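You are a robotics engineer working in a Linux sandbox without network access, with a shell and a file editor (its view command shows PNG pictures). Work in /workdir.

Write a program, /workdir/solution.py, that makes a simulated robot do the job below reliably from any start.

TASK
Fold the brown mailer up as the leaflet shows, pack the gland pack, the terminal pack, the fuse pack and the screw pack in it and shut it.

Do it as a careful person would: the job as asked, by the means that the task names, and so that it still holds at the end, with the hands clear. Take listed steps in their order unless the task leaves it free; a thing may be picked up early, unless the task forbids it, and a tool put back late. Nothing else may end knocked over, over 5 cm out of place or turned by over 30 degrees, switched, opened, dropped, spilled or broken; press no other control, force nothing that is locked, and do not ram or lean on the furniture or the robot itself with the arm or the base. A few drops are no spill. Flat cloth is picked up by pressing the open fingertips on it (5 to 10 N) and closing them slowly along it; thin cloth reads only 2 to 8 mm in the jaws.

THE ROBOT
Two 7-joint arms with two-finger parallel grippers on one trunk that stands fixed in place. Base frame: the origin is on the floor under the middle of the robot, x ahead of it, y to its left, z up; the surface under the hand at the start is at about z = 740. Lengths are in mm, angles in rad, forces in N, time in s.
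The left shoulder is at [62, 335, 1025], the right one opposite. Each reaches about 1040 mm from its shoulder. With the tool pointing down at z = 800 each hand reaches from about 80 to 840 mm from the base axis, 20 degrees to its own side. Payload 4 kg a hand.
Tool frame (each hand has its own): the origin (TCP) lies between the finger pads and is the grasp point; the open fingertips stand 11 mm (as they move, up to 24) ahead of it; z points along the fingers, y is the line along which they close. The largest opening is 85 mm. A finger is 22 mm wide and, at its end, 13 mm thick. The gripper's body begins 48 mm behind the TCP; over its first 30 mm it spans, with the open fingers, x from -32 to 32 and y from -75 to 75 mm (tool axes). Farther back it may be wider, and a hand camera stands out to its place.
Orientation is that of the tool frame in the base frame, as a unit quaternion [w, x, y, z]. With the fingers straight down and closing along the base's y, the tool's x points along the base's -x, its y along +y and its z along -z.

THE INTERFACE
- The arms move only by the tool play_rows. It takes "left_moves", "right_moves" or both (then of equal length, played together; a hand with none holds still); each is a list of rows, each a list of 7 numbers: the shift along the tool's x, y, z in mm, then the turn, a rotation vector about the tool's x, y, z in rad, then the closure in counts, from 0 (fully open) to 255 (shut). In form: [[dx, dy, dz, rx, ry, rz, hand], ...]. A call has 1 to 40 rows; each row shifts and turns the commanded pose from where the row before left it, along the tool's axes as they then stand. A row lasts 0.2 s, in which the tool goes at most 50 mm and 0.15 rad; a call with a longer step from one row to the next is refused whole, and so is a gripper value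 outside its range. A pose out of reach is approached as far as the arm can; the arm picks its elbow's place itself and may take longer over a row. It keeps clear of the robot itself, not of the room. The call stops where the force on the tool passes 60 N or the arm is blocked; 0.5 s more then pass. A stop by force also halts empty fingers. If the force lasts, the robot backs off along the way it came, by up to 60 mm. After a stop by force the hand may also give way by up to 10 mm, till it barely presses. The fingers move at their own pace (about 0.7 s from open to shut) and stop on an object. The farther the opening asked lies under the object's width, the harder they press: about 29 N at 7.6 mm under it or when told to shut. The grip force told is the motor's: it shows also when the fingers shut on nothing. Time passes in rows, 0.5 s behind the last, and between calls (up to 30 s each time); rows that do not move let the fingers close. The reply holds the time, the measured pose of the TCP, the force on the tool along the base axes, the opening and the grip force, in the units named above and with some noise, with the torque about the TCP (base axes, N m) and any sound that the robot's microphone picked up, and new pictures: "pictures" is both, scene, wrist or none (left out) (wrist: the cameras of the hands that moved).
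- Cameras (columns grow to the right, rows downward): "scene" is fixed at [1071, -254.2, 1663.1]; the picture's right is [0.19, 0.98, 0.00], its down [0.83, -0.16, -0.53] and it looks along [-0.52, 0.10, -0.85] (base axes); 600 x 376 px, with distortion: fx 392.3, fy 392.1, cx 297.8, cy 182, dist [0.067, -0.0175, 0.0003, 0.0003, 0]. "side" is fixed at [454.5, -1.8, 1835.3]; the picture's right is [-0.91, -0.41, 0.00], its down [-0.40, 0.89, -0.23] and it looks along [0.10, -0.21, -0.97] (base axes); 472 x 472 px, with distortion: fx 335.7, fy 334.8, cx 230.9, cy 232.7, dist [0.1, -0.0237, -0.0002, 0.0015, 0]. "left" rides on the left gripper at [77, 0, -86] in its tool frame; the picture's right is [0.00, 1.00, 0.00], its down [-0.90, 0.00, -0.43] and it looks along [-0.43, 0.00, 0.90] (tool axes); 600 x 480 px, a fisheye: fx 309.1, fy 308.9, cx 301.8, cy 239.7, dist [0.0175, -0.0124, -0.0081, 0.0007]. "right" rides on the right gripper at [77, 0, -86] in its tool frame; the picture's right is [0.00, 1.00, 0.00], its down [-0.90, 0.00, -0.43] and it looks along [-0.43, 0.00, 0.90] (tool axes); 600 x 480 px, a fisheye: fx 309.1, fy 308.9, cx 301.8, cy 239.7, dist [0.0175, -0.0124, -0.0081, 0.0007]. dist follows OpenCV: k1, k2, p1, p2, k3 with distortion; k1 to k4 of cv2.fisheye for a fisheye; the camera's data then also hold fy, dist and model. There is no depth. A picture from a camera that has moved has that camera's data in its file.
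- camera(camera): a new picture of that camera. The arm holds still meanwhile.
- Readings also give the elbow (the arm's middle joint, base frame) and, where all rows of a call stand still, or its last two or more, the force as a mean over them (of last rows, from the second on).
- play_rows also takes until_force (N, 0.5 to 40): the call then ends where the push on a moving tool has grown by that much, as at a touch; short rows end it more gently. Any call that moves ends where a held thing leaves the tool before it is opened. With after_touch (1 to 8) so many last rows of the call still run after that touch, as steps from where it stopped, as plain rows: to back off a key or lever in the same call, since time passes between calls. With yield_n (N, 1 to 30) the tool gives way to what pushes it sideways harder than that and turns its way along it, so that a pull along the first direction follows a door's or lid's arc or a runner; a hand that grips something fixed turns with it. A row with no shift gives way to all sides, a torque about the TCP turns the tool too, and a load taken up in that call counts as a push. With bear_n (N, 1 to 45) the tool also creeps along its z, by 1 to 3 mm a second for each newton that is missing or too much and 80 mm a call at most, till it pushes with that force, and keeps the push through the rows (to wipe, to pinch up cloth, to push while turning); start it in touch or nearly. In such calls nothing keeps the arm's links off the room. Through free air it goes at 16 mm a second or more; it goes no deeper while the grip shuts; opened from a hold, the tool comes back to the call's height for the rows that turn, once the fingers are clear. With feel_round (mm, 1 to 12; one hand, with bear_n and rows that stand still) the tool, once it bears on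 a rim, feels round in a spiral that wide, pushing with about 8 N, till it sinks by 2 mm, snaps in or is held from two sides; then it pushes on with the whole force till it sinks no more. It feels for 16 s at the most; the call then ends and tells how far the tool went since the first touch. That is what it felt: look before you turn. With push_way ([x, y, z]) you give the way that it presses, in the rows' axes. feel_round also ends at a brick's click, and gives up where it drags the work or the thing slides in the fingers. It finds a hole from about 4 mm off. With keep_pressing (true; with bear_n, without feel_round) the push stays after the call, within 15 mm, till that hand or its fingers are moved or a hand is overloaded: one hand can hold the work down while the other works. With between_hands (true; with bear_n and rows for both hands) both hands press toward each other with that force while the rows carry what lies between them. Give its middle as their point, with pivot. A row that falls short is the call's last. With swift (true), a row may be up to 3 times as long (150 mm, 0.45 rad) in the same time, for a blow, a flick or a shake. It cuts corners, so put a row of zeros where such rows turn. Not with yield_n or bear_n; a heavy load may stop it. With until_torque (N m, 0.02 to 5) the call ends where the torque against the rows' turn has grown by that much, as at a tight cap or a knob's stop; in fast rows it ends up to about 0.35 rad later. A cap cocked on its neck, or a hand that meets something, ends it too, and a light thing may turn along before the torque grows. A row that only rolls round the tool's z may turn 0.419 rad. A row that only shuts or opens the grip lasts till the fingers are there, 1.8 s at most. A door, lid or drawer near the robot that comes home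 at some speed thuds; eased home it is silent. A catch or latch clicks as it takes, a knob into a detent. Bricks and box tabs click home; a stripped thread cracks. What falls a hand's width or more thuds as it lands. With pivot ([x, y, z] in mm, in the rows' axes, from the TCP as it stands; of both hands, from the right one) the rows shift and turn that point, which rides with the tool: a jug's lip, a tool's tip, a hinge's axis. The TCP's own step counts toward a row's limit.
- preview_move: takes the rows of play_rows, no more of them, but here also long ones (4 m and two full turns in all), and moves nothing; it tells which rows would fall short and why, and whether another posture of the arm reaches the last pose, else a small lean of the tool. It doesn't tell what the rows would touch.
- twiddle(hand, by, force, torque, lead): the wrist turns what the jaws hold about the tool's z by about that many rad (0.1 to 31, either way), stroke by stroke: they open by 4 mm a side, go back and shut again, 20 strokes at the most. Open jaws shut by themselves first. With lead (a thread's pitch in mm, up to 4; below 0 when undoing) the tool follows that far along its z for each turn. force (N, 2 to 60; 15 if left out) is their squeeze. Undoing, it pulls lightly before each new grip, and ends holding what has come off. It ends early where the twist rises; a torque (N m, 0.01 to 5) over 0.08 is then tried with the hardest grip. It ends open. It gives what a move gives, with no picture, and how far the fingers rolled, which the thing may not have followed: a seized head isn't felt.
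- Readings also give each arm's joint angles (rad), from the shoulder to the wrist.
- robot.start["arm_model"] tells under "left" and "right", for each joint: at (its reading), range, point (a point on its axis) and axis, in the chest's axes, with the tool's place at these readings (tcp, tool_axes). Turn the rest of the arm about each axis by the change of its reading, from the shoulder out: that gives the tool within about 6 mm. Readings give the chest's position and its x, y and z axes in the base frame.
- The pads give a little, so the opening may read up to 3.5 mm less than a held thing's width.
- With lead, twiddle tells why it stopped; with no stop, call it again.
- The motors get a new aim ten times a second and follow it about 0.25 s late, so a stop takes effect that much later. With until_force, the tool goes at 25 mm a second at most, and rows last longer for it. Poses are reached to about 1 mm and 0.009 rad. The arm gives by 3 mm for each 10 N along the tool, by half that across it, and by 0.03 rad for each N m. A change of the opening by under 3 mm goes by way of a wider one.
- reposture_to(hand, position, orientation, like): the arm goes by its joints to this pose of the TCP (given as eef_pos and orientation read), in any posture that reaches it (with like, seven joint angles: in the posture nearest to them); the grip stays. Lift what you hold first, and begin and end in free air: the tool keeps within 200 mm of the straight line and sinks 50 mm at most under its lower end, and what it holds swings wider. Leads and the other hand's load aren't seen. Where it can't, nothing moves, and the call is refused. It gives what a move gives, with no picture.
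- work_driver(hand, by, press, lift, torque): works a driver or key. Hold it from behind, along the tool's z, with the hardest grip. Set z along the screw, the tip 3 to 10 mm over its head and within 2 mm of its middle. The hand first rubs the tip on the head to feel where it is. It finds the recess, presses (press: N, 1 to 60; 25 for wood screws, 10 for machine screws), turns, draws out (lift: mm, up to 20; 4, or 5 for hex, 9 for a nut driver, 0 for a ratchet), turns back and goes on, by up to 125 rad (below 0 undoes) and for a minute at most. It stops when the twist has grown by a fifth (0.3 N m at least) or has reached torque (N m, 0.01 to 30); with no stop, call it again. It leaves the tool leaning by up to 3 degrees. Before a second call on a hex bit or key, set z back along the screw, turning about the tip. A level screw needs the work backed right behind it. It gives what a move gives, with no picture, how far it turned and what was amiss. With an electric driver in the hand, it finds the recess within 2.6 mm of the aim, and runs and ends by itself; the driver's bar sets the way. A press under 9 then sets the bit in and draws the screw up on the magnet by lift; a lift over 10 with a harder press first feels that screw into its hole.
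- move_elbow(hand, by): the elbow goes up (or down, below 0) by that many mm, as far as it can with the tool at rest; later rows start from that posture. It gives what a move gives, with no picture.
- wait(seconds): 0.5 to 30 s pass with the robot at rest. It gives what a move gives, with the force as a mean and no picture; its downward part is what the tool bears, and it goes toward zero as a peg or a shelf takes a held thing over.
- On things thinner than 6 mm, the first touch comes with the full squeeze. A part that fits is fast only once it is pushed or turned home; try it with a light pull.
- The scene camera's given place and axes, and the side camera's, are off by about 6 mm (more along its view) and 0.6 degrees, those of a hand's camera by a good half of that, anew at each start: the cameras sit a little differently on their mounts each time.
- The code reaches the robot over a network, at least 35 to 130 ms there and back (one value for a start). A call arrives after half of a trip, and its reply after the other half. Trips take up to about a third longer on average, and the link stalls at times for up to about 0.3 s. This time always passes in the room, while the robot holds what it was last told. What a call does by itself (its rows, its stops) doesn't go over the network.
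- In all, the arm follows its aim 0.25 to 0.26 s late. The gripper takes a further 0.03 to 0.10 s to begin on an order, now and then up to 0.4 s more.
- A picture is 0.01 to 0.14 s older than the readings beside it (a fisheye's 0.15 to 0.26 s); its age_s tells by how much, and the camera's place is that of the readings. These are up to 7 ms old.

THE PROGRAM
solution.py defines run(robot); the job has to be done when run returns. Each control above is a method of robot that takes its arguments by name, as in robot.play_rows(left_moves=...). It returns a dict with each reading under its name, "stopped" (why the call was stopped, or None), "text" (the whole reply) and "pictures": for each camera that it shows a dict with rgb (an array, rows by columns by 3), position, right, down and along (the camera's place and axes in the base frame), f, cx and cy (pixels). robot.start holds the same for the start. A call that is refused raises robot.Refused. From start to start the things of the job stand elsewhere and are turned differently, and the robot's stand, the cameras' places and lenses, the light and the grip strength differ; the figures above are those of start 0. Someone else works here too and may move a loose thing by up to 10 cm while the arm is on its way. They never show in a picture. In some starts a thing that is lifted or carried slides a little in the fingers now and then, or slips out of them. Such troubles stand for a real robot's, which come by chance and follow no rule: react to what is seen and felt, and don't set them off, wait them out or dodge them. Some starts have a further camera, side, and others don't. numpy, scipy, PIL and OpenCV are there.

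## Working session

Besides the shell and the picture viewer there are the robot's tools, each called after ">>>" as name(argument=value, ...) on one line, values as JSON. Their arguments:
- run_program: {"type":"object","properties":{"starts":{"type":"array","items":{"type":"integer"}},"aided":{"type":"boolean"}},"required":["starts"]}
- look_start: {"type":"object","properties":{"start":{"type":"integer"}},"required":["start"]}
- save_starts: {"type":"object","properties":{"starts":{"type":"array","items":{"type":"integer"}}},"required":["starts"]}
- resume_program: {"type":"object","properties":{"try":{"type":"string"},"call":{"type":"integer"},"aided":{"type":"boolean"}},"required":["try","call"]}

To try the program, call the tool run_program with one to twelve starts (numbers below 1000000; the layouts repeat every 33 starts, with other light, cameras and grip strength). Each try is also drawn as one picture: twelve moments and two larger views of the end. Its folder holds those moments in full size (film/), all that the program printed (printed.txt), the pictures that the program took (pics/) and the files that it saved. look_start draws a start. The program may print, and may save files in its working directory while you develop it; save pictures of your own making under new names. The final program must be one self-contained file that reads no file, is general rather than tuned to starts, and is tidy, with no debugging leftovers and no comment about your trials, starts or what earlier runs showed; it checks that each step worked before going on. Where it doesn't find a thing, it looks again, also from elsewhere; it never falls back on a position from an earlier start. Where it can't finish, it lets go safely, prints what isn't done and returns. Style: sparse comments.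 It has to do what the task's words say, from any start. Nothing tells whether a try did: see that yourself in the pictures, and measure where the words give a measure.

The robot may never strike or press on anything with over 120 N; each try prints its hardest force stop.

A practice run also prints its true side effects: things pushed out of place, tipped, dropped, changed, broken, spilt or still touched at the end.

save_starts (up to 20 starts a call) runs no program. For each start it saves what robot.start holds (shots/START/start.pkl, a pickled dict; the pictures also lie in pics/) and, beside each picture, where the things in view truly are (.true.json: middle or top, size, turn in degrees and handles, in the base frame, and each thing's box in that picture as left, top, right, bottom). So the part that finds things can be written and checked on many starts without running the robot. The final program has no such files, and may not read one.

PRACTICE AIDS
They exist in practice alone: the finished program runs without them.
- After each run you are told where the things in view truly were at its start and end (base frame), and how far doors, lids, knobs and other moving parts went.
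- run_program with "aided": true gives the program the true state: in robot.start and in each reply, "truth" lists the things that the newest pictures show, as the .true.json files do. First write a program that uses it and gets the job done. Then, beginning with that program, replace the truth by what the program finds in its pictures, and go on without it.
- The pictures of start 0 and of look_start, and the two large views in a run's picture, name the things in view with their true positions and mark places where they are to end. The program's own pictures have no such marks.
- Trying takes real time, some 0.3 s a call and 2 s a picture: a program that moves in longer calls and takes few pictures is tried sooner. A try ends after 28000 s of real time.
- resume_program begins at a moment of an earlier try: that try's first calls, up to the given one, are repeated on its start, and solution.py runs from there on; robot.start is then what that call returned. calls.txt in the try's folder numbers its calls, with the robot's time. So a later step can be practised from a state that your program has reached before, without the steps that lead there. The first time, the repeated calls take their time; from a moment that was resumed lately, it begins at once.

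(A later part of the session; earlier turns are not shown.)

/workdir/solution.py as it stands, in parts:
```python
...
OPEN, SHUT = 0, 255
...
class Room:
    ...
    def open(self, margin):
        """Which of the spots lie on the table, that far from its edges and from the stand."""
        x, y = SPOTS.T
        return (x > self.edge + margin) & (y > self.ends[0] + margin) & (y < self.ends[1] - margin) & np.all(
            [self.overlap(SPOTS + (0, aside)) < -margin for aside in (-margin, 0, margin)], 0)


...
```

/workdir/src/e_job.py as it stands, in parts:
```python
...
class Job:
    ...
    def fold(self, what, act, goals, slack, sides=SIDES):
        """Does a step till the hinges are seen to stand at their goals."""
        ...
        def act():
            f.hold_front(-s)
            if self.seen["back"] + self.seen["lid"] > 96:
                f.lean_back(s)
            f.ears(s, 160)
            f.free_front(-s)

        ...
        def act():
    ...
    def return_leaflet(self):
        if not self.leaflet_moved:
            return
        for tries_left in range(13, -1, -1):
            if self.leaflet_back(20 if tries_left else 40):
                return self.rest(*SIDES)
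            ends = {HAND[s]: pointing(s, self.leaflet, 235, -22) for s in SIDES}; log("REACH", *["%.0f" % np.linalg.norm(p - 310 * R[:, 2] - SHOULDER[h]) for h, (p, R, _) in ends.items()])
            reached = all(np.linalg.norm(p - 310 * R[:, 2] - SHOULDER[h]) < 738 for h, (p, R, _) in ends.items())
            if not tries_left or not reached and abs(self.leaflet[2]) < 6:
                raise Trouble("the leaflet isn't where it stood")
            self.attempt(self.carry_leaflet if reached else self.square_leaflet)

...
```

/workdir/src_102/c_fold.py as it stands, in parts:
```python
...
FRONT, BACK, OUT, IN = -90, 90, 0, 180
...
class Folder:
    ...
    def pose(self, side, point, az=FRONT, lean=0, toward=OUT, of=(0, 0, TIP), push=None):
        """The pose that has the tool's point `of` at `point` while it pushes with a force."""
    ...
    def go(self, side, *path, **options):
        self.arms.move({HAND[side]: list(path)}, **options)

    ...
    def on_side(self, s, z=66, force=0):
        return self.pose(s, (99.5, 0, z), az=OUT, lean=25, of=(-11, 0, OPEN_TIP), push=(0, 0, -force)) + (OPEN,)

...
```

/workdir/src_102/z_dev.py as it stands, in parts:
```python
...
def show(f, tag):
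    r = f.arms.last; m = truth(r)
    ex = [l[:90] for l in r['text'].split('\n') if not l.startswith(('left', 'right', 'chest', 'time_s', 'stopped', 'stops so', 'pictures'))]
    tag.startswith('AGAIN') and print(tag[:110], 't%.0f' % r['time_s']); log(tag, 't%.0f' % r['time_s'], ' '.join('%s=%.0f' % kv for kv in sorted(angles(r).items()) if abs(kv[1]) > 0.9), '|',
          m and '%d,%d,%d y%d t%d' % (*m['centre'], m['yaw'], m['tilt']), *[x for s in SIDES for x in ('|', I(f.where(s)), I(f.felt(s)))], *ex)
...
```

```bash
cd /workdir && grep -n "def lower_lid" -A28 src/*.py; grep -n "def tuck" -A30 src/c_fold.py; grep -n "def press_lid" -A22 src/c_fold.py; grep -n "def fold(" -A32 src/e_job.py; grep -n "def fold_wings" -A30 src/e_job.py; grep -n "def rest" -A14 src/e_job.py;  grep -n "def attempt" -A16 src/e_job.py; grep -n "def on_side" -A8 src/c_fold.py; cat mkfinal.py
```

```text
src/c_fold.py:282:    def lower_lid(self, s):
src/c_fold.py-283-        self.free_wing(s)
src/c_fold.py-284-        self.go(s, self.pose(s, (190, 30, 185), lean=12) + (SHUT,), self.on_lid(s, SWING, 40), self.on_lid(s, SWING, 8))
src/c_fold.py-285-        self.go(s, self.on_lid(s, SWING, -2), step=5, hold=1); self.show("on lid")
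src/c_fold.py-286-        self.free_wing(-s)
src/c_fold.py-287-        self.go(-s, self.pose(-s, (190, 0, 110), az=OUT, lean=25) + (OPEN,), self.on_side(-s, 85), self.on_side(-s, 70))
src/c_fold.py-288-        self.go(-s, self.on_side(-s, force=36), step=5, hold=1); self.show("held")
src/c_fold.py-289-        self.go(s, *[self.on_lid(s, a) for a in range(SWING + 6, 90, 6)], hold=1); self.show("down")
src/c_fold.py-290-        self.go(s, *[self.on_lid(s, a) for a in range(82, 30, -8)], self.on_lid(s, 34, 30)); self.show("up")
src/c_fold.py-291-
src/c_fold.py-292-    def at_tuck(self, s, v, z, push=None, lean=12):
src/c_fold.py-293-        return self.pose(s, (-20, v, z), lean=lean, toward=FRONT, of=(-11, 0, TIP), push=push)
src/c_fold.py-294-
src/c_fold.py-295-    def tuck(self, s):
src/c_fold.py-296-        def face(shut, fold, force=0, r=45):
src/c_fold.py-297-            (c, n), (c2, n2) = cs(shut), cs(shut + fold)
src/c_fold.py-298-            off = np.interp(shut + fold, (45, 102), (11, 1.5))
src/c_fold.py-299-            return self.at_tuck(s, 66 - 124.7 * n - r * n2 + off * c2, 64.3 + 124.7 * c + r * c2 + off * n2, (0, -force * c2, -force * n2))
src/c_fold.py-300-
src/c_fold.py-301-        def edge(v, z, force=4.5, overlap=14, lean=12):
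src/c_fold.py-302-            return self.at_tuck(s, v - 1.5 + np.tan(np.radians(lean)) * overlap, z - overlap, (0, force, 0), lean)
src/c_fold.py-303-
src/c_fold.py-304-        self.go(s, self.at_tuck(s, 0, 225) + (SHUT,), face(40, 0))
src/c_fold.py-305-        self.go(s, *[face(a, 0) for a in range(45, 88, 7)]); self.show("down")
src/c_fold.py-306-        self.go(s, *[face(87, a, 4) for a in (12, 24, 34, 42, 50)], step=8); self.show("50")
src/c_fold.py-307-        self.go(s, face(87, 50, 3, 57), edge(-97, 29, 3, 6), edge(-97, 29), step=6); self.show("edge")
src/c_fold.py-308-        self.go(s, edge(-90, 42), edge(-82, 62), edge(-77, 88), step=7); self.show("up")
src/c_fold.py-309-        self.go(s, edge(-55, 88, lean=17), edge(-28, 86, 3.5, lean=22), step=7); self.show("over")
src/c_fold.py-310-        self.arms.wait(3); self.show("dwell")
295:    def tuck(self, s):
296-        def face(shut, fold, force=0, r=45):
297-            (c, n), (c2, n2) = cs(shut), cs(shut + fold)
298-            off = np.interp(shut + fold, (45, 102), (11, 1.5))
299-            return self.at_tuck(s, 66 - 124.7 * n - r * n2 + off * c2, 64.3 + 124.7 * c + r * c2 + off * n2, (0, -force * c2, -force * n2))
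300-
301-        def edge(v, z, force=4.5, overlap=14, lean=12):
302-            return self.at_tuck(s, v - 1.5 + np.tan(np.radians(lean)) * overlap, z - overlap, (0, force, 0), lean)
303-
304-        self.go(s, self.at_tuck(s, 0, 225) + (SHUT,), face(40, 0))
305-        self.go(s, *[face(a, 0) for a in range(45, 88, 7)]); self.show("down")
306-        self.go(s, *[face(87, a, 4) for a in (12, 24, 34, 42, 50)], step=8); self.show("50")
307-        self.go(s, face(87, 50, 3, 57), edge(-97, 29, 3, 6), edge(-97, 29), step=6); self.show("edge")
308-        self.go(s, edge(-90, 42), edge(-82, 62), edge(-77, 88), step=7); self.show("up")
309-        self.go(s, edge(-55, 88, lean=17), edge(-28, 86, 3.5, lean=22), step=7); self.show("over")
310-        self.arms.wait(3); self.show("dwell")
311-        self.go(s, edge(-38, 91, 2, lean=17), edge(-55, 92, 1, lean=13), edge(-75, 92, 0, lean=10), edge(-100, 97, 0, lean=5), step=9); self.show("free")
312-
313:    def tuck_in(self, s):
314-        def at(v, z, lean=25, force=0):
315-            return self.pose(s, (-20, v, z), az=OUT, lean=lean, toward=FRONT, of=(0, 25, tip(50)), push=(0, force, 0)) + (counts(50),)
316-
317-        self.go(s, self.at_tuck(s, -100, 150, lean=0), self.at_tuck(s, -45, 180, lean=0), at(-66, 172, 0), at(-68, 145, 17))
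318-        self.go(s, at(-62, 122), step=14); self.show("near")
319-        self.go(s, at(-43, 102, force=2), step=6); self.show("face")
320-        self.go(s, at(-47, 88, force=2), at(-51, 74, force=2), step=5); self.show("in")
321-        self.go(s, at(-54, 71, 8, 2), turn=0.06, hold=1); self.show("deep")
322-        self.go(s, at(-66, 72, 8), at(-66, 130, 0), step=12); self.show("off")
323-
324-    def press_lid(self, s):
325-        def at(v, z, force=0):
326-            return self.pose(s, (-10, v, z), az=OUT, push=(0, 0, -force)) + (SHUT,)
327-
328-        self.go(s, at(-40, 130), hold=2)
329-        self.go(s, at(-42, 92), at(-44, 70), step=9); self.show("near")
330-        self.go(s, at(-44, 66.5, 2), step=4, hold=4); self.show("pressed")
331-        self.go(s, at(-44, 70), at(-44, 130)); self.show("off")
332-        self.go(-s, self.on_side(-s), self.on_side(-s, 110)); self.show("end")
324:    def press_lid(self, s):
325-        def at(v, z, force=0):
326-            return self.pose(s, (-10, v, z), az=OUT, push=(0, 0, -force)) + (SHUT,)
327-
328-        self.go(s, at(-40, 130), hold=2)
329-        self.go(s, at(-42, 92), at(-44, 70), step=9); self.show("near")
330-        self.go(s, at(-44, 66.5, 2), step=4, hold=4); self.show("pressed")
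331-        self.go(s, at(-44, 70), at(-44, 130)); self.show("off")
332-        self.go(-s, self.on_side(-s), self.on_side(-s, 110)); self.show("end")
386:    def fold(self, what, act, goals, slack, sides=SIDES):
387-        """Does a step till the hinges are seen to stand at their goals."""
388-        for _ in range(3):
389-            self.seen, self.folds = self.folds, self.folds | goals
390-            try:
391-                act()
392-                self.look(slack, sides)
393-            except Trouble as trouble:
394-                self.folder.show("AGAIN " + str(trouble))
395-                self.let_go()
396-                self.look(slack)
397-                continue
398-            if all(abs(self.folds[name] - goals[name]) < slack[name] for name in slack):
399-                return
400-            self.folder.show("AGAIN " + what)
401-        raise Trouble(f"the {what} didn't fold")
402-
403-    def raise_front(self):
404-        self.look()
405-        self.fold("front wall", lambda: self.folder.front_wall(160), {"front": 87, ("front ear", 1): -12, ("front ear", -1): -12}, {"front": 9})
406-
407-    def raise_back(self):
408-        self.fold("back wall", lambda: self.folder.back_wall(162), {"back": 92, "lid": 5}, {"back": 11})
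409-
410-    def fold_ears(self, s):
411-        def act():
412-            f.hold_front(-s)
413-            if self.seen["back"] + self.seen["lid"] > 96:
414-                f.lean_back(s)
415-            f.ears(s, 160)
416-            f.free_front(-s)
417-
418-        f, ears = self.folder, [("front ear", s), ("back ear", s)]
479:    def fold_wings(self):
480-        def act():
481-            f.both(lambda s: [f.pose(s, (190, 0, 230), az=OUT, lean=12)])
482-            self.arms.raise_elbows()
483-            f.wings()
484-            f.lower_lid(1)
485-
486-        f, wings = self.folder, [("wing", s) for s in SIDES]
487-        self.fold("wings", act, dict.fromkeys(wings, 88) | {"back": 91, "lid": 65}, dict.fromkeys(wings, 25) | {"lid": 20}, [1])
488-
489-    def shut(self):
490-        def act():
491-            if self.seen["lid"] < 80:
492-                f.tuck(1)
493-                f.tuck_in(1)
494-            f.press_lid(1)
495-
496-        f = self.folder
497-        self.fold("lid", act, {"back": 86, "lid": 93, "tuck": 86}, {"lid": 8, "tuck": 20})
498-        self.rest(*SIDES)
499-
500-    def square_leaflet(self):
501-        """Turns the leaflet toward the robot, by a light push on its nearer end."""
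502-        s, (*foot, yaw) = np.sign(self.leaflet[2]), self.leaflet
503-        pushed = np.r_[foot + rz(yaw)[:2, 0] * min(55, 2.5 * abs(yaw)), yaw]
504-        self.rest(*SIDES)
505-        self.arms.go(HAND[s], pointing(s, self.leaflet, 165, 90), hold=2)
506-        self.arms.go(HAND[s], pointing(s, self.leaflet, 165, 20), pointing(s, pushed, 165, 0), step=8, until_force=6)
507-        self.arms.go(HAND[s], pointing(s, self.leaflet, 165, 90))
508-
509-    def carry_leaflet(self):
65:    def rest(self, *sides):
66-        self.arms.move({HAND[s]: [(np.array([450.0, s * 340, 960]), tool(0), OPEN)] for s in sides})
67-        for s in sides:
68-            self.arms.unflip(HAND[s])
69-
70-    def unwind(self):
71-        """Rolls the wrists from their stops to the middle of their range."""
72-        arms, paths = self.arms, {}
73-        for s, h in HAND.items():
74-            p, R = np.array([480.0, s * 260, 1010]), arms.pose(h)[1]
75-            paths[h] = [(p, R), (p, R @ rz(-90 * s * np.sign(arms.last[h + "_joint angles"][6]))), (p, tool(0))]
76-        arms.move(paths, turn=0.149)
77-        for h in HANDS:
78-            arms.unflip(h)
79-        arms.raise_elbows()
43:    def attempt(self, step, *args):
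44-        """Whether a step went through; if not, the hands let go."""
45-        try:
46-            step(*args)
47-            return True
48-        except Trouble as trouble:
49-            self.folder.show("AGAIN " + str(trouble))
50-            self.let_go()
51-            return False
52-
53-    def let_go(self):
54-        arms = self.arms
55-        with suppress(Trouble):
56-            arms.move({h: [arms.pose(h) + (counts(min(85, arms.opening(h) + 8)),)] for h in HANDS}, hold=3)
57-        for h in HANDS:
58-            p, R = arms.pose(h)
59-            if p[2] < 940:
279:    def on_side(self, s, z=66, force=0):
280-        return self.pose(s, (99.5, 0, z), az=OUT, lean=25, of=(-11, 0, OPEN_TIP), push=(0, 0, -force)) + (OPEN,)
281-
282-    def lower_lid(self, s):
283-        self.free_wing(s)
284-        self.go(s, self.pose(s, (190, 30, 185), lean=12) + (SHUT,), self.on_lid(s, SWING, 40), self.on_lid(s, SWING, 8))
285-        self.go(s, self.on_lid(s, SWING, -2), step=5, hold=1); self.show("on lid")
286-        self.free_wing(-s)
287-        self.go(-s, self.pose(-s, (190, 0, 110), az=OUT, lean=25) + (OPEN,), self.on_side(-s, 85), self.on_side(-s, 70))
import re,glob,sys
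src=''.join(open(f).read() for f in sorted(glob.glob('src/[a-y]*.py')))
dbg=r'(?:self\.show|self\.folder\.show|folder\.show|self\.report|self\.report_pack|self\.report_push|log)\('
out=[]
for l in src.split('\n'):
    if re.match(r'\s*'+dbg,l) or re.match(r'\s*self\.debug =',l) or l.startswith('FACES ='): continue
    out.append(re.sub(r'; '+dbg+'.*$','',l))
src='\n'.join(out)
src=re.sub(r'except Trouble as trouble:\n(?![^\n]*trouble)','except Trouble:\n',src)
src='"""Folds the mailer, packs it and shuts it."""\n'+src
for w in ('show(','report',' log(','truth','debug',' I('): assert w not in src,w
compile(src,'solution.py','exec'); open(sys.argv[1] if len(sys.argv)>1 else 'solution.py','w').write(src); print(len(src.split('\n')),'lines')
```

```bash
cd /workdir && cp -r src src_105 && python3 - <<'E'
p='src/c_fold.py'; s=open(p).read()
old='''        self.go(-s, self.pose(-s, (190, 0, 110), az=OUT, lean=25) + (OPEN,), self.on_side(-s, 85), self.on_side(-s, 70))
        self.go(-s, self.on_side(-s, force=36), step=5, hold=1); self.show("held")
'''
assert s.count(old)==1
s=s.replace(old,'        self.hold_side(-s)\n')
s=s.replace('''    def lower_lid(self, s):
''','''    def hold_side(self, s):
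        self.go(s, self.pose(s, (190, 0, 110), az=OUT, lean=25) + (OPEN,), self.on_side(s, 85), self.on_side(s, 70))
        self.go(s, self.on_side(s, force=36), step=5, hold=1); self.show("held")

    def lower_lid(self, s):
''')
open(p,'w').write(s)
p='src/e_job.py'; s=open(p).read()
old='''        def act():
            if self.seen["lid"] < 80:
'''
assert s.count(old)==1
s=s.replace(old,'''        def act():
            nonlocal held
            if not held:
                f.hold_side(-1)
            held = False
            if self.seen["lid"] < 80:
''')
old='''        f = self.folder
        self.fold("lid", act,'''
assert s.count(old)==1
s=s.replace(old,'''        f, held = self.folder, True
        self.fold("lid", act,''')
old='''            if not tries_left or not reached and abs(self.leaflet[2]) < 6:
'''
assert s.count(old)==1
s=s.replace(old,'''            near_drop = self.leaflet[0] > self.room.edge + 660
            if not tries_left or not reached and (near_drop or abs(self.leaflet[2]) < 6):
''')
open(p,'w').write(s)
E
grep -n "room.edge\|\.edge\b" src/*.py | head -5; python3 mkfinal.py && cp solution.py final_106.py && diff final_105.py solution.py; python3 -c "import solution"
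```

```text
src/b_see.py:183:        self.edge, self.ends = XS[first], (YS[across[YS < 0].argmin() + 1], YS[across.argmax()])
src/b_see.py:201:        return (x > self.edge + margin) & (y > self.ends[0] + margin) & (y < self.ends[1] - margin) & np.all(
src/e_job.py:102:        self.room = Room(views, self.place); log("ROOM", self.room.edge, self.room.ends, self.room.stand, self.room.overlap(outline(self.place)).max().round())
src/e_job.py:191:                nearest = room.edge + max(100, 24 + abs((rz(yaw) @ nook)[0]))
src/e_job.py:331:        edge, until, self.leaflet_moved = self.room.edge, self.arms.last["time_s"] + 650, True
1465 lines
753a754,757
>     def hold_side(self, s):
>         self.go(s, self.pose(s, (190, 0, 110), az=OUT, lean=25) + (OPEN,), self.on_side(s, 85), self.on_side(s, 70))
>         self.go(s, self.on_side(s, force=36), step=5, hold=1)
> 
759,760c763
<         self.go(-s, self.pose(-s, (190, 0, 110), az=OUT, lean=25) + (OPEN,), self.on_side(-s, 85), self.on_side(-s, 70))
<         self.go(-s, self.on_side(-s, force=36), step=5, hold=1)
---
>         self.hold_side(-s)
1382a1386,1389
>             nonlocal held
>             if not held:
>                 f.hold_side(-1)
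>             held = False
1388c1395
<         f = self.folder
---
>         f, held = self.folder, True
1426c1433,1434
<             if not tries_left or not reached and abs(self.leaflet[2]) < 6:
---
>             near_drop = self.leaflet[0] > self.room.edge + 660
>             if not tries_left or not reached and (near_drop or abs(self.leaflet[2]) < 6):
```

>>> run_program(starts=[1069,1070,1071,1072,1073,1074,1075,1076,1077,1078])

```text
start 1069: the program ran to its end; ended at 674 s after 358 calls; force stops 0; side effects: none; picture: runs/106_start1069/film.png
truly, at the start (base frame, mm): brown mailer middle [675.0, 100.0, 741.0], turned 97.0 degrees; gland pack middle [732.0, 377.0, 751.0], turned -51.0 degrees; brown mailer inside top [671.0, 100.0, 743.0], turned 97.0 degrees; terminal pack middle [564.0, -339.0, 750.0], turned 5.0 degrees; fuse pack middle [528.0, 341.0, 749.0], turned -80.0 degrees; screw pack middle [600.0, -181.0, 749.0], turned -57.0 degrees; brown mailer right back ear middle [566.0, 216.0, 741.0], turned to 0.0 degrees (shut 90.0, open 0.0); brown mailer right inner wall middle [650.0, 303.0, 741.0], turned to 0.0 degrees (shut 90.0, open 0.0); brown mailer right lid wing middle [471.0, 191.0, 741.0], turned to 0.0 degrees (shut 90.0, open 0.0); brown mailer left lid wing middle [501.0, -38.0, 741.0], turned to 0.0 degrees (shut 90.0, open 0.0); brown mailer right wall top middle [654.0, 269.0, 741.0], turned to 0.0 degrees (shut 90.0, open 0.0); brown mailer left back ear middle [598.0, -39.0, 741.0], turned to 0.0 degrees (shut 90.0, open 0.0); brown mailer right outer wall middle [658.0, 234.0, 741.0], turned to 0.0 degrees (shut 90.0, open 0.0); brown mailer left inner wall middle [701.0, -102.0, 741.0], turned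 to 0.0 degrees (shut 90.0, open 0.0); brown mailer left wall top middle [697.0, -68.0, 741.0], turned to 0.0 degrees (shut 90.0, open 0.0); brown mailer left outer wall middle [692.0, -34.0, 741.0], turned to 0.0 degrees (shut 90.0, open 0.0)
truly, at the end (base frame, mm): brown mailer left wall top middle [465.0, -101.0, 804.0], turned to 90.7 degrees (shut 90.0, open 0.0); brown mailer right wall top middle [470.0, 100.0, 804.0], turned to 92.2 degrees (shut 90.0, open 0.0); brown mailer left outer wall middle [465.0, -104.0, 773.0], turned to 89.6 degrees (shut 90.0, open 0.0); brown mailer right outer wall middle [470.0, 103.0, 773.0], turned to 89.6 degrees (shut 90.0, open 0.0); brown mailer left lid wing middle [462.0, -93.0, 781.0], turned to 88.3 degrees (shut 90.0, open 0.0); brown mailer left inner wall middle [465.0, -97.0, 773.0], turned to 89.3 degrees (shut 90.0, open 0.0); brown mailer right lid wing middle [466.0, 92.0, 781.0], turned to 89.0 degrees (shut 90.0, open 0.0); brown mailer right inner wall middle [469.0, 96.0, 773.0], turned to 87.2 degrees (shut 90.0, open 0.0); brown mailer right front ear middle [504.0, 99.0, 771.0], turned to 89.6 degrees (shut 90.0, open 0.0); brown mailer lid middle [463.0, 0.0, 804.0], turned to 93.0 degrees (shut 90.0, open 0.0); brown mailer back wall middle [402.0, 1.0, 773.0], turned to 87.3 degrees (shut 90.0, open 0.0); brown mailer tuck flap middle [527.0, -2.0, 776.0], turned to 86.4 degrees (shut 90.0, open 0.0); brown mailer front wall middle [531.0, -2.0, 773.0], turned to 91.2 degrees (shut 90.0, open 0.0)
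truly, parts that move: brown mailer right back ear turns from 90 (shut) to 0 (open) degrees: 0 at the start, -45.6 to 157 on the way, 89.5 at the end; brown mailer right inner wall turns from 90 (shut) to 0 (open) degrees: 0 at the start, 0 to 108.7 on the way, 87.2 at the end; brown mailer right lid wing turns from 90 (shut) to 0 (open) degrees: 0 at the start, -0.1 to 93.7 on the way, 89 at the end; brown mailer left lid wing turns from 90 (shut) to 0 (open) degrees: 0 at the start, -0.2 to 95.9 on the way, 88.3 at the end; brown mailer right wall top turns from 90 (shut) to 0 (open) degrees: 0 at the start, 0 to 98.3 on the way, 92.2 at the end; brown mailer left back ear turns from 90 (shut) to 0 (open) degrees: 0 at the start, -45.6 to 155.8 on the way, 89.6 at the end; brown mailer right outer wall turns from 90 (shut) to 0 (open) degrees: 0 at the start, -0.1 to 90.5 on the way, 89.6 at the end; brown mailer left inner wall turns from 90 (shut) to 0 (open) degrees: 0 at the start, 0 to 109.9 on the way, 89.3 at the end
The mailer is folded, packed and shut.

start 1070: the program ran to its end; ended at 668 s after 366 calls; force stops 0; side effects: none; picture: runs/106_start1070/film.png
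truly, at the start (base frame, mm): brown mailer middle [437.0, -38.0, 741.0], turned -96.0 degrees; gland pack middle [496.0, 247.0, 751.0], turned 35.0 degrees; brown mailer inside top [441.0, -39.0, 743.0], turned -96.0 degrees; terminal pack middle [546.0, -385.0, 750.0], turned 39.0 degrees; fuse pack middle [529.0, 384.0, 749.0], turned -34.0 degrees; screw pack middle [570.0, -290.0, 749.0], turned -126.0 degrees; brown mailer right outer wall middle [422.0, -173.0, 741.0], turned to 0.0 degrees (shut 90.0, open 0.0); brown mailer left wall top middle [455.0, 130.0, 741.0], turned to 0.0 degrees (shut 90.0, open 0.0); brown mailer right wall top middle [419.0, -207.0, 741.0], turned to 0.0 degrees (shut 90.0, open 0.0); brown mailer left inner wall middle [459.0, 164.0, 741.0], turned to 0.0 degrees (shut 90.0, open 0.0); brown mailer left outer wall middle [452.0, 96.0, 741.0], turned to 0.0 degrees (shut 90.0, open 0.0); brown mailer right inner wall middle [415.0, -241.0, 741.0], turned to 0.0 degrees (shut 90.0, open 0.0); brown mailer right back ear middle [517.0, -177.0, 741.0], turned to 0.0 degrees (shut 90.0, open 0.0); brown mailer left front ear middle [357.0, 100.0, 741.0], turned to -0.0 degrees (shut 90.0, open 0.0); brown mailer right front ear middle [329.0, -156.0, 741.0], turned to -0.0 degrees (shut 90.0, open 0.0); brown mailer left back ear middle [545.0, 79.0, 741.0], turned to 0.0 degrees (shut 90.0, open 0.0)
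truly, at the end (base frame, mm): brown mailer middle [502.0, -6.0, 741.0], turned 90.0 degrees; gland pack middle [478.0, 42.0, 754.0], turned 92.0 degrees; brown mailer inside top [498.0, -6.0, 743.0], turned 90.0 degrees; terminal pack middle [615.0, -444.0, 750.0], turned -1.0 degrees; fuse pack middle [460.0, 416.0, 749.0], turned 0.0 degrees; screw pack middle [483.0, -44.0, 752.0], turned -89.0 degrees; brown mailer left lid wing middle [435.0, -122.0, 868.0], turned to 0.4 degrees (shut 90.0, open 0.0); brown mailer right lid wing middle [433.0, 109.0, 868.0], turned to 0.1 degrees (shut 90.0, open 0.0); brown mailer left wall top middle [502.0, -106.0, 804.0], turned to 93.5 degrees (shut 90.0, open 0.0); brown mailer right wall top middle [501.0, 94.0, 804.0], turned to 93.4 degrees (shut 90.0, open 0.0); brown mailer left outer wall middle [502.0, -110.0, 773.0], turned to 89.6 degrees (shut 90.0, open 0.0); brown mailer left inner wall middle [502.0, -102.0, 773.0], turned to 85.8 degrees (shut 90.0, open 0.0); brown mailer tuck flap middle [435.0, -7.0, 957.0], turned to 0.8 degrees (shut 90.0, open 0.0); brown mailer right front ear middle [538.0, 94.0, 773.0], turned to 89.5 degrees (shut 90.0, open 0.0); brown mailer right outer wall middle [501.0, 97.0, 773.0], turned to 89.6 degrees (shut 90.0, open 0.0); brown mailer right inner wall middle [501.0, 90.0, 773.0], turned to 85.9 degrees (shut 90.0, open 0.0)
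truly, parts that move: brown mailer right outer wall turns from 90 (shut) to 0 (open) degrees: 0 at the start, 0 to 90.5 on the way, 89.6 at the end; brown mailer left wall top turns from 90 (shut) to 0 (open) degrees: 0 at the start, -0.4 to 98.2 on the way, 93.5 at the end; brown mailer right wall top turns from 90 (shut) to 0 (open) degrees: 0 at the start, 0 to 98.4 on the way, 93.4 at the end; brown mailer left inner wall turns from 90 (shut) to 0 (open) degrees: 0 at the start, 0 to 108.3 on the way, 85.8 at the end; brown mailer left outer wall turns from 90 (shut) to 0 (open) degrees: 0 at the start, 0 to 90.5 on the way, 89.6 at the end; brown mailer right inner wall turns from 90 (shut) to 0 (open) degrees: 0 at the start, -0.1 to 109.8 on the way, 85.9 at the end; brown mailer right back ear turns from 90 (shut) to 0 (open) degrees: 0 at the start, -42.3 to 154.3 on the way, 89.5 at the end; brown mailer left front ear turns from 90 (shut) to 0 (open) degrees: -0 at the start, -27.9 to 162.8 on the way, 89.5 at the end
Stopped: the left hand fell short by 45 mm and 29 degrees. Not done: put the packs in, fold the wings, shut the lid, leave the leaflet where it stood.

start 1071: the program ran to its end; ended at 672 s after 368 calls; force stops 0; side effects: none; picture: runs/106_start1071/film.png
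truly, at the start (base frame, mm): brown mailer middle [584.0, -179.0, 741.0], turned 39.0 degrees; gland pack middle [524.0, 319.0, 751.0], turned -113.0 degrees; brown mailer inside top [581.0, -176.0, 743.0], turned 39.0 degrees; terminal pack middle [451.0, -450.0, 750.0], turned 124.0 degrees; fuse pack middle [686.0, 201.0, 749.0], turned 5.0 degrees; screw pack middle [563.0, -421.0, 749.0], turned -121.0 degrees; brown mailer left front ear middle [543.0, -334.0, 741.0], turned to -0.0 degrees (shut 90.0, open 0.0); brown mailer right lid wing middle [553.0, 42.0, 741.0], turned to 0.0 degrees (shut 90.0, open 0.0); brown mailer left wall top middle [452.0, -286.0, 741.0], turned to 0.0 degrees (shut 90.0, open 0.0); brown mailer left outer wall middle [479.0, -264.0, 741.0], turned to 0.0 degrees (shut 90.0, open 0.0); brown mailer left inner wall middle [425.0, -308.0, 741.0], turned to 0.0 degrees (shut 90.0, open 0.0); brown mailer tuck flap middle [408.0, 38.0, 741.0], turned to -0.0 degrees (shut 90.0, open 0.0); brown mailer lid middle [464.0, -32.0, 741.0], turned to 0.0 degrees (shut 90.0, open 0.0); brown mailer right back ear middle [624.0, -25.0, 741.0], turned to 0.0 degrees (shut 90.0, open 0.0); brown mailer front wall middle [644.0, -253.0, 741.0], turned to 0.0 degrees (shut 90.0, open 0.0); brown mailer left back ear middle [424.0, -187.0, 741.0], turned to 0.0 degrees (shut 90.0, open 0.0)
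truly, at the end (base frame, mm): brown mailer middle [468.0, 1.0, 741.0], turned 89.0 degrees; brown mailer right wall top middle [469.0, 101.0, 804.0], turned to 91.8 degrees (shut 90.0, open 0.0); brown mailer left wall top middle [466.0, -99.0, 804.0], turned to 92.6 degrees (shut 90.0, open 0.0); brown mailer right outer wall middle [469.0, 104.0, 773.0], turned to 89.6 degrees (shut 90.0, open 0.0); brown mailer left outer wall middle [466.0, -103.0, 773.0], turned to 89.6 degrees (shut 90.0, open 0.0); brown mailer right lid wing middle [466.0, 93.0, 781.0], turned to 89.0 degrees (shut 90.0, open 0.0); brown mailer left lid wing middle [463.0, -92.0, 781.0], turned to 88.7 degrees (shut 90.0, open 0.0); brown mailer right inner wall middle [469.0, 97.0, 773.0], turned to 87.6 degrees (shut 90.0, open 0.0); brown mailer left inner wall middle [466.0, -96.0, 773.0], turned to 87.1 degrees (shut 90.0, open 0.0); brown mailer lid middle [463.0, 1.0, 805.0], turned to 92.8 degrees (shut 90.0, open 0.0); brown mailer back wall middle [402.0, 2.0, 773.0], turned to 87.1 degrees (shut 90.0, open 0.0); brown mailer tuck flap middle [527.0, 0.0, 777.0], turned to 86.6 degrees (shut 90.0, open 0.0); brown mailer front wall middle [531.0, 0.0, 773.0], turned to 91.1 degrees (shut 90.0, open 0.0)
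truly, parts that move: brown mailer left front ear turns from 90 (shut) to 0 (open) degrees: -0 at the start, -45 to 159.9 on the way, 90 at the end; brown mailer right lid wing turns from 90 (shut) to 0 (open) degrees: 0 at the start, -0.1 to 94.8 on the way, 89 at the end; brown mailer left wall top turns from 90 (shut) to 0 (open) degrees: 0 at the start, -0.4 to 98.6 on the way, 92.6 at the end; brown mailer left outer wall turns from 90 (shut) to 0 (open) degrees: 0 at the start, -0.1 to 90.5 on the way, 89.6 at the end; brown mailer left inner wall turns from 90 (shut) to 0 (open) degrees: 0 at the start, 0 to 109.1 on the way, 87.1 at the end; brown mailer tuck flap turns from 90 (shut) to 0 (open) degrees: -0 at the start, -0 to 126.6 on the way, 86.6 at the end; brown mailer lid turns from 90 (shut) to 0 (open) degrees: 0 at the start, 0 to 92.8 on the way, 92.8 at the end; brown mailer right back ear turns from 90 (shut) to 0 (open) degrees: 0 at the start, -38.1 to 154.9 on the way, 89.5 at the end
The mailer is folded, packed and shut.

start 1072: the program ran to its end; ended at 663 s after 368 calls; force stops 0; side effects: none; picture: runs/106_start1072/film.png
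truly, at the start (base frame, mm): brown mailer middle [599.0, -20.0, 741.0], turned 4.0 degrees; gland pack middle [636.0, 352.0, 751.0], turned 162.0 degrees; brown mailer inside top [598.0, -16.0, 743.0], turned 4.0 degrees; terminal pack middle [600.0, -247.0, 750.0], turned -162.0 degrees; fuse pack middle [436.0, 231.0, 749.0], turned 123.0 degrees; screw pack middle [569.0, -397.0, 749.0], turned -37.0 degrees; brown mailer left front ear middle [477.0, -123.0, 741.0], turned to -0.0 degrees (shut 90.0, open 0.0); brown mailer left lid wing middle [470.0, 162.0, 741.0], turned to 0.0 degrees (shut 90.0, open 0.0); brown mailer tuck flap middle [579.0, 259.0, 741.0], turned to -0.0 degrees (shut 90.0, open 0.0); brown mailer lid middle [585.0, 169.0, 741.0], turned to 0.0 degrees (shut 90.0, open 0.0); brown mailer left wall top middle [429.0, -32.0, 741.0], turned to -0.0 degrees (shut 90.0, open 0.0); brown mailer left inner wall middle [395.0, -35.0, 741.0], turned to -0.0 degrees (shut 90.0, open 0.0); brown mailer left outer wall middle [464.0, -30.0, 741.0], turned to -0.0 degrees (shut 90.0, open 0.0); brown mailer left back ear middle [464.0, 64.0, 741.0], turned to 0.0 degrees (shut 90.0, open 0.0); brown mailer front wall middle [606.0, -115.0, 741.0], turned to 0.0 degrees (shut 90.0, open 0.0); brown mailer back wall middle [592.0, 75.0, 741.0], turned to -0.0 degrees (shut 90.0, open 0.0)
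truly, at the end (base frame, mm): brown mailer left wall top middle [466.0, -101.0, 804.0], turned to 91.3 degrees (shut 90.0, open 0.0); brown mailer right wall top middle [470.0, 99.0, 804.0], turned to 92.4 degrees (shut 90.0, open 0.0); brown mailer left outer wall middle [465.0, -105.0, 773.0], turned to 89.6 degrees (shut 90.0, open 0.0); brown mailer right outer wall middle [470.0, 102.0, 773.0], turned to 89.6 degrees (shut 90.0, open 0.0); brown mailer left lid wing middle [463.0, -94.0, 781.0], turned to 87.9 degrees (shut 90.0, open 0.0); brown mailer left inner wall middle [466.0, -98.0, 773.0], turned to 89.1 degrees (shut 90.0, open 0.0); brown mailer right lid wing middle [467.0, 91.0, 781.0], turned to 89.0 degrees (shut 90.0, open 0.0); brown mailer right inner wall middle [470.0, 95.0, 773.0], turned to 86.9 degrees (shut 90.0, open 0.0); brown mailer lid middle [463.0, -1.0, 804.0], turned to 92.5 degrees (shut 90.0, open 0.0); brown mailer back wall middle [402.0, 0.0, 773.0], turned to 87.5 degrees (shut 90.0, open 0.0); brown mailer tuck flap middle [527.0, -2.0, 776.0], turned to 86.9 degrees (shut 90.0, open 0.0); brown mailer front wall middle [531.0, -3.0, 773.0], turned to 91.2 degrees (shut 90.0, open 0.0)
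truly, parts that move: brown mailer left front ear turns from 90 (shut) to 0 (open) degrees: -0 at the start, -27.9 to 162.8 on the way, 89.9 at the end; brown mailer left lid wing turns from 90 (shut) to 0 (open) degrees: 0 at the start, -0.2 to 94 on the way, 87.9 at the end; brown mailer tuck flap turns from 90 (shut) to 0 (open) degrees: -0 at the start, -0 to 127.9 on the way, 86.9 at the end; brown mailer lid turns from 90 (shut) to 0 (open) degrees: 0 at the start, -0.9 to 92.5 on the way, 92.5 at the end; brown mailer left wall top turns from 90 (shut) to 0 (open) degrees: -0 at the start, -0.4 to 98.1 on the way, 91.3 at the end; brown mailer left inner wall turns from 90 (shut) to 0 (open) degrees: -0 at the start, -0 to 108.6 on the way, 89.1 at the end; brown mailer left outer wall turns from 90 (shut) to 0 (open) degrees: -0 at the start, -0.1 to 90.5 on the way, 89.6 at the end; brown mailer left back ear turns from 90 (shut) to 0 (open) degrees: 0 at the start, -27.8 to 156.7 on the way, 89.8 at the end
The mailer is folded, packed and shut.

start 1073: the program ran to its end; ended at 1009 s after 545 calls; force stops 0; side effects: none; picture: runs/106_start1073/film.png
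truly, at the start (base frame, mm): brown mailer middle [564.0, -4.0, 742.0], turned -53.0 degrees; gland pack middle [401.0, 307.0, 751.0], turned 3.0 degrees; brown mailer inside top [567.0, -2.0, 744.0], turned -53.0 degrees; terminal pack middle [396.0, -143.0, 750.0], turned 79.0 degrees; fuse pack middle [494.0, 343.0, 749.0], turned -98.0 degrees; screw pack middle [502.0, -322.0, 749.0], turned 42.0 degrees; brown mailer right front ear middle [565.0, -163.0, 742.0], turned to 0.7 degrees (shut 90.0, open 0.0); brown mailer front wall middle [487.0, -61.0, 742.0], turned to 0.2 degrees (shut 90.0, open 0.0); brown mailer left inner wall middle [442.0, 160.0, 742.0], turned to 0.1 degrees (shut 90.0, open 0.0); brown mailer left back ear middle [563.0, 156.0, 743.0], turned to -0.2 degrees (shut 90.0, open 0.0); brown mailer left wall top middle [463.0, 133.0, 742.0], turned to -0.1 degrees (shut 90.0, open 0.0); brown mailer left outer wall middle [483.0, 105.0, 742.0], turned to -0.5 degrees (shut 90.0, open 0.0); brown mailer right outer wall middle [644.0, -112.0, 742.0], turned to 0.6 degrees (shut 90.0, open 0.0); brown mailer right wall top middle [665.0, -140.0, 742.0], turned to 0.1 degrees (shut 90.0, open 0.0); brown mailer left lid wing middle [648.0, 202.0, 745.0], turned to 0.0 degrees (shut 90.0, open 0.0); brown mailer right inner wall middle [685.0, -168.0, 742.0], turned to 0.1 degrees (shut 90.0, open 0.0)
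truly, at the end (base frame, mm): brown mailer middle [467.0, 0.0, 741.0], turned 89.0 degrees; brown mailer right wall top middle [468.0, 100.0, 804.0], turned to 92.2 degrees (shut 90.0, open 0.0); brown mailer left wall top middle [465.0, -101.0, 804.0], turned to 91.4 degrees (shut 90.0, open 0.0); brown mailer right outer wall middle [468.0, 103.0, 773.0], turned to 89.6 degrees (shut 90.0, open 0.0); brown mailer left outer wall middle [465.0, -104.0, 773.0], turned to 89.6 degrees (shut 90.0, open 0.0); brown mailer right lid wing middle [464.0, 92.0, 781.0], turned to 89.0 degrees (shut 90.0, open 0.0); brown mailer left lid wing middle [462.0, -93.0, 781.0], turned to 88.9 degrees (shut 90.0, open 0.0); brown mailer right inner wall middle [468.0, 96.0, 773.0], turned to 87.1 degrees (shut 90.0, open 0.0); brown mailer left inner wall middle [465.0, -97.0, 773.0], turned to 88.0 degrees (shut 90.0, open 0.0); brown mailer right front ear middle [503.0, 99.0, 771.0], turned to 89.6 degrees (shut 90.0, open 0.0); brown mailer lid middle [462.0, 0.0, 805.0], turned to 93.0 degrees (shut 90.0, open 0.0); brown mailer back wall middle [401.0, 1.0, 773.0], turned to 86.8 degrees (shut 90.0, open 0.0); brown mailer tuck flap middle [526.0, -1.0, 777.0], turned to 86.4 degrees (shut 90.0, open 0.0); brown mailer front wall middle [530.0, -1.0, 773.0], turned to 91.2 degrees (shut 90.0, open 0.0)
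truly, parts that move: brown mailer right front ear turns from 90 (shut) to 0 (open) degrees: 0.7 at the start, -28.1 to 157.7 on the way, 89.6 at the end; brown mailer front wall turns from 90 (shut) to 0 (open) degrees: 0.2 at the start, 0 to 147.1 on the way, 91.2 at the end; brown mailer left inner wall turns from 90 (shut) to 0 (open) degrees: 0.1 at the start, 0 to 108.6 on the way, 88 at the end; brown mailer left back ear turns from 90 (shut) to 0 (open) degrees: -0.2 at the start, -27.8 to 158.2 on the way, 89.7 at the end; brown mailer left wall top turns from 90 (shut) to 0 (open) degrees: -0.1 at the start, -0.4 to 98.5 on the way, 91.4 at the end; brown mailer left outer wall turns from 90 (shut) to 0 (open) degrees: -0.5 at the start, -1 to 90.5 on the way, 89.6 at the end; brown mailer right outer wall turns from 90 (shut) to 0 (open) degrees: 0.6 at the start, 0 to 90.4 on the way, 89.6 at the end; brown mailer right wall top turns from 90 (shut) to 0 (open) degrees: 0.1 at the start, -0.1 to 98.5 on the way, 92.2 at the end
The mailer is folded, packed and shut.

start 1074: the program ran to its end; ended at 641 s after 358 calls; force stops 0; side effects: none; picture: runs/106_start1074/film.png
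truly, at the start (base frame, mm): brown mailer middle [500.0, -7.0, 742.0], turned 18.0 degrees; gland pack middle [507.0, 345.0, 751.0], turned -37.0 degrees; brown mailer inside top [498.0, -3.0, 743.0], turned 18.0 degrees; terminal pack middle [372.0, -362.0, 750.0], turned -13.0 degrees; fuse pack middle [477.0, 480.0, 749.0], turned 174.0 degrees; screw pack middle [580.0, -378.0, 749.0], turned 27.0 degrees; brown mailer right lid wing middle [549.0, 210.0, 742.0], turned to 0.0 degrees (shut 90.0, open 0.0); brown mailer tuck flap middle [411.0, 258.0, 742.0], turned to 0.0 degrees (shut 90.0, open 0.0); brown mailer lid middle [440.0, 173.0, 742.0], turned to 0.0 degrees (shut 90.0, open 0.0); brown mailer left front ear middle [407.0, -137.0, 742.0], turned to 0.0 degrees (shut 90.0, open 0.0); brown mailer right back ear middle [592.0, 123.0, 742.0], turned to -0.0 degrees (shut 90.0, open 0.0); brown mailer front wall middle [530.0, -98.0, 742.0], turned to 0.2 degrees (shut 90.0, open 0.0); leaflet middle [799.0, 185.0, 873.0], turned -74.0 degrees; brown mailer back wall middle [470.0, 84.0, 742.0], turned to -0.0 degrees (shut 90.0, open 0.0); brown mailer left outer wall middle [372.0, -50.0, 742.0], turned to -0.0 degrees (shut 90.0, open 0.0); brown mailer left wall top middle [339.0, -61.0, 742.0], turned to 0.0 degrees (shut 90.0, open 0.0)
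truly, at the end (base frame, mm): brown mailer middle [467.0, 2.0, 741.0], turned 90.0 degrees; brown mailer right wall top middle [467.0, 102.0, 804.0], turned to 91.8 degrees (shut 90.0, open 0.0); brown mailer left wall top middle [467.0, -98.0, 804.0], turned to 92.3 degrees (shut 90.0, open 0.0); brown mailer right outer wall middle [468.0, 106.0, 773.0], turned to 89.6 degrees (shut 90.0, open 0.0); brown mailer left outer wall middle [467.0, -101.0, 773.0], turned to 89.6 degrees (shut 90.0, open 0.0); brown mailer right lid wing middle [465.0, 95.0, 781.0], turned to 89.0 degrees (shut 90.0, open 0.0); brown mailer left lid wing middle [464.0, -90.0, 781.0], turned to 88.8 degrees (shut 90.0, open 0.0); brown mailer right inner wall middle [467.0, 99.0, 773.0], turned to 87.5 degrees (shut 90.0, open 0.0); brown mailer left inner wall middle [467.0, -94.0, 773.0], turned to 87.1 degrees (shut 90.0, open 0.0); brown mailer right front ear middle [502.0, 102.0, 771.0], turned to 89.6 degrees (shut 90.0, open 0.0); brown mailer lid middle [463.0, 2.0, 805.0], turned to 91.9 degrees (shut 90.0, open 0.0); brown mailer back wall middle [402.0, 2.0, 773.0], turned to 87.7 degrees (shut 90.0, open 0.0); brown mailer tuck flap middle [527.0, 2.0, 777.0], turned to 87.6 degrees (shut 90.0, open 0.0); brown mailer front wall middle [531.0, 2.0, 773.0], turned to 91.2 degrees (shut 90.0, open 0.0); leaflet middle [799.0, 185.0, 873.0], turned -74.0 degrees
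truly, parts that move: brown mailer right lid wing turns from 90 (shut) to 0 (open) degrees: 0 at the start, -0.5 to 94.1 on the way, 89 at the end; brown mailer tuck flap turns from 90 (shut) to 0 (open) degrees: 0 at the start, -0.1 to 130.2 on the way, 87.6 at the end; brown mailer lid turns from 90 (shut) to 0 (open) degrees: 0 at the start, 0 to 91.9 on the way, 91.9 at the end; brown mailer left front ear turns from 90 (shut) to 0 (open) degrees: 0 at the start, -32.1 to 157.2 on the way, 89.6 at the end; brown mailer right back ear turns from 90 (shut) to 0 (open) degrees: -0 at the start, -39 to 155.2 on the way, 89.5 at the end; brown mailer front wall turns from 90 (shut) to 0 (open) degrees: 0.2 at the start, 0 to 148.1 on the way, 91.2 at the end; brown mailer back wall turns from 90 (shut) to 0 (open) degrees: -0 at the start, -0 to 150.6 on the way, 87.7 at the end; brown mailer left outer wall turns from 90 (shut) to 0 (open) degrees: -0 at the start, -0.2 to 90.4 on the way, 89.6 at the end
The mailer is folded, packed and shut.

start 1075: the program ran to its end; ended at 696 s after 380 calls; force stops 0; side effects: none; picture: runs/106_start1075/film.png
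truly, at the start (base frame, mm): brown mailer middle [617.0, 48.0, 741.0], turned -171.0 degrees; gland pack middle [437.0, 203.0, 751.0], turned -121.0 degrees; brown mailer inside top [618.0, 44.0, 743.0], turned -171.0 degrees; terminal pack middle [394.0, -380.0, 750.0], turned -118.0 degrees; fuse pack middle [479.0, 381.0, 749.0], turned 57.0 degrees; screw pack middle [378.0, -232.0, 749.0], turned 174.0 degrees; brown mailer right lid wing middle [532.0, -158.0, 741.0], turned to 0.0 degrees (shut 90.0, open 0.0); brown mailer right back ear middle [504.0, -64.0, 741.0], turned to 0.0 degrees (shut 90.0, open 0.0); brown mailer lid middle [646.0, -139.0, 741.0], turned to 0.0 degrees (shut 90.0, open 0.0); brown mailer back wall middle [632.0, -46.0, 741.0], turned to -0.0 degrees (shut 90.0, open 0.0); brown mailer tuck flap middle [660.0, -228.0, 741.0], turned to -0.0 degrees (shut 90.0, open 0.0); brown mailer right front ear middle [476.0, 122.0, 741.0], turned to -0.0 degrees (shut 90.0, open 0.0); brown mailer right outer wall middle [484.0, 28.0, 741.0], turned to 0.0 degrees (shut 90.0, open 0.0); brown mailer front wall middle [603.0, 142.0, 741.0], turned to 0.0 degrees (shut 90.0, open 0.0); brown mailer right wall top middle [449.0, 22.0, 741.0], turned to 0.0 degrees (shut 90.0, open 0.0); brown mailer right inner wall middle [415.0, 17.0, 741.0], turned to 0.0 degrees (shut 90.0, open 0.0)
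truly, at the end (base frame, mm): brown mailer right wall top middle [467.0, 101.0, 805.0], turned to 89.3 degrees (shut 90.0, open 0.0); brown mailer left wall top middle [468.0, -100.0, 804.0], turned to 92.9 degrees (shut 90.0, open 0.0); brown mailer right outer wall middle [467.0, 104.0, 773.0], turned to 89.6 degrees (shut 90.0, open 0.0); brown mailer left outer wall middle [468.0, -103.0, 773.0], turned to 89.6 degrees (shut 90.0, open 0.0); brown mailer right lid wing middle [462.0, 93.0, 780.0], turned to 89.0 degrees (shut 90.0, open 0.0); brown mailer left lid wing middle [463.0, -92.0, 780.0], turned to 88.9 degrees (shut 90.0, open 0.0); brown mailer right inner wall middle [467.0, 97.0, 774.0], turned to 90.1 degrees (shut 90.0, open 0.0); brown mailer left inner wall middle [468.0, -96.0, 773.0], turned to 86.6 degrees (shut 90.0, open 0.0); brown mailer right front ear middle [502.0, 101.0, 771.0], turned to 89.6 degrees (shut 90.0, open 0.0); brown mailer lid middle [462.0, 1.0, 804.0], turned to 94.1 degrees (shut 90.0, open 0.0); brown mailer back wall middle [401.0, 0.0, 773.0], turned to 86.2 degrees (shut 90.0, open 0.0); brown mailer tuck flap middle [526.0, 1.0, 776.0], turned to 85.2 degrees (shut 90.0, open 0.0); brown mailer front wall middle [531.0, 1.0, 773.0], turned to 91.2 degrees (shut 90.0, open 0.0)
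truly, parts that move: brown mailer right lid wing turns from 90 (shut) to 0 (open) degrees: 0 at the start, 0 to 94.4 on the way, 89 at the end; brown mailer right back ear turns from 90 (shut) to 0 (open) degrees: 0 at the start, -28.3 to 152.7 on the way, 89.5 at the end; brown mailer lid turns from 90 (shut) to 0 (open) degrees: 0 at the start, 0 to 94.1 on the way, 94.1 at the end; brown mailer back wall turns from 90 (shut) to 0 (open) degrees: -0 at the start, -0 to 148.1 on the way, 86.2 at the end; brown mailer tuck flap turns from 90 (shut) to 0 (open) degrees: -0 at the start, -0.1 to 116.4 on the way, 85.2 at the end; brown mailer right front ear turns from 90 (shut) to 0 (open) degrees: -0 at the start, -27.9 to 161.3 on the way, 89.6 at the end; brown mailer right outer wall turns from 90 (shut) to 0 (open) degrees: 0 at the start, 0 to 90.5 on the way, 89.6 at the end; brown mailer front wall turns from 90 (shut) to 0 (open) degrees: 0 at the start, 0 to 146.8 on the way, 91.2 at the end
The mailer is folded, packed and shut.

start 1076: the program ran to its end; ended at 688 s after 371 calls; force stops 0; side effects: none; picture: runs/106_start1076/film.png
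truly, at the start (base frame, mm): brown mailer middle [437.0, -33.0, 741.0], turned -69.0 degrees; gland pack middle [513.0, 200.0, 751.0], turned 32.0 degrees; brown mailer inside top [441.0, -31.0, 743.0], turned -69.0 degrees; terminal pack middle [401.0, -300.0, 750.0], turned 8.0 degrees; fuse pack middle [315.0, 366.0, 749.0], turned -2.0 degrees; screw pack middle [636.0, -440.0, 749.0], turned -120.0 degrees; brown mailer right inner wall middle [510.0, -223.0, 741.0], turned to 0.0 degrees (shut 90.0, open 0.0); brown mailer right wall top middle [498.0, -191.0, 741.0], turned to 0.0 degrees (shut 90.0, open 0.0); brown mailer right outer wall middle [485.0, -159.0, 741.0], turned to 0.0 degrees (shut 90.0, open 0.0); brown mailer left back ear middle [479.0, 121.0, 741.0], turned to 0.0 degrees (shut 90.0, open 0.0); brown mailer left lid wing middle [574.0, 143.0, 741.0], turned to 0.0 degrees (shut 90.0, open 0.0); brown mailer right front ear middle [395.0, -186.0, 741.0], turned to -0.0 degrees (shut 90.0, open 0.0); brown mailer left inner wall middle [365.0, 158.0, 741.0], turned to 0.0 degrees (shut 90.0, open 0.0); brown mailer left wall top middle [377.0, 126.0, 741.0], turned to 0.0 degrees (shut 90.0, open 0.0); brown mailer left outer wall middle [389.0, 93.0, 741.0], turned to 0.0 degrees (shut 90.0, open 0.0); brown mailer right back ear middle [571.0, -119.0, 741.0], turned to 0.0 degrees (shut 90.0, open 0.0)
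truly, at the end (base frame, mm): brown mailer right wall top middle [473.0, 101.0, 804.0], turned to 92.3 degrees (shut 90.0, open 0.0); brown mailer left wall top middle [465.0, -100.0, 804.0], turned to 92.9 degrees (shut 90.0, open 0.0); brown mailer right outer wall middle [473.0, 104.0, 773.0], turned to 89.6 degrees (shut 90.0, open 0.0); brown mailer left outer wall middle [465.0, -103.0, 773.0], turned to 89.6 degrees (shut 90.0, open 0.0); brown mailer right lid wing middle [468.0, 93.0, 781.0], turned to 89.0 degrees (shut 90.0, open 0.0); brown mailer right inner wall middle [472.0, 97.0, 773.0], turned to 87.1 degrees (shut 90.0, open 0.0); brown mailer left lid wing middle [461.0, -92.0, 781.0], turned to 88.9 degrees (shut 90.0, open 0.0); brown mailer left inner wall middle [465.0, -96.0, 773.0], turned to 86.5 degrees (shut 90.0, open 0.0); brown mailer lid middle [463.0, 1.0, 804.0], turned to 94.0 degrees (shut 90.0, open 0.0); brown mailer back wall middle [403.0, 3.0, 773.0], turned to 86.1 degrees (shut 90.0, open 0.0); brown mailer tuck flap middle [527.0, -2.0, 776.0], turned to 85.3 degrees (shut 90.0, open 0.0); brown mailer front wall middle [532.0, -2.0, 773.0], turned to 91.2 degrees (shut 90.0, open 0.0)
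truly, parts that move: brown mailer right inner wall turns from 90 (shut) to 0 (open) degrees: 0 at the start, 0 to 109.7 on the way, 87.1 at the end; brown mailer right wall top turns from 90 (shut) to 0 (open) degrees: 0 at the start, 0 to 98.3 on the way, 92.3 at the end; brown mailer right outer wall turns from 90 (shut) to 0 (open) degrees: 0 at the start, 0 to 90.5 on the way, 89.6 at the end; brown mailer left back ear turns from 90 (shut) to 0 (open) degrees: 0 at the start, -30.4 to 155.4 on the way, 89.6 at the end; brown mailer left lid wing turns from 90 (shut) to 0 (open) degrees: 0 at the start, -0.1 to 95.1 on the way, 88.9 at the end; brown mailer right front ear turns from 90 (shut) to 0 (open) degrees: -0 at the start, -29.8 to 160.9 on the way, 89.6 at the end; brown mailer left inner wall turns from 90 (shut) to 0 (open) degrees: 0 at the start, 0 to 104 on the way, 86.5 at the end; brown mailer left wall top turns from 90 (shut) to 0 (open) degrees: 0 at the start, -0.4 to 98.5 on the way, 92.9 at the end
The mailer is folded, packed and shut.

start 1077: the program ran to its end; ended at 724 s after 390 calls; force stops 0; side effects: none; picture: runs/106_start1077/film.png
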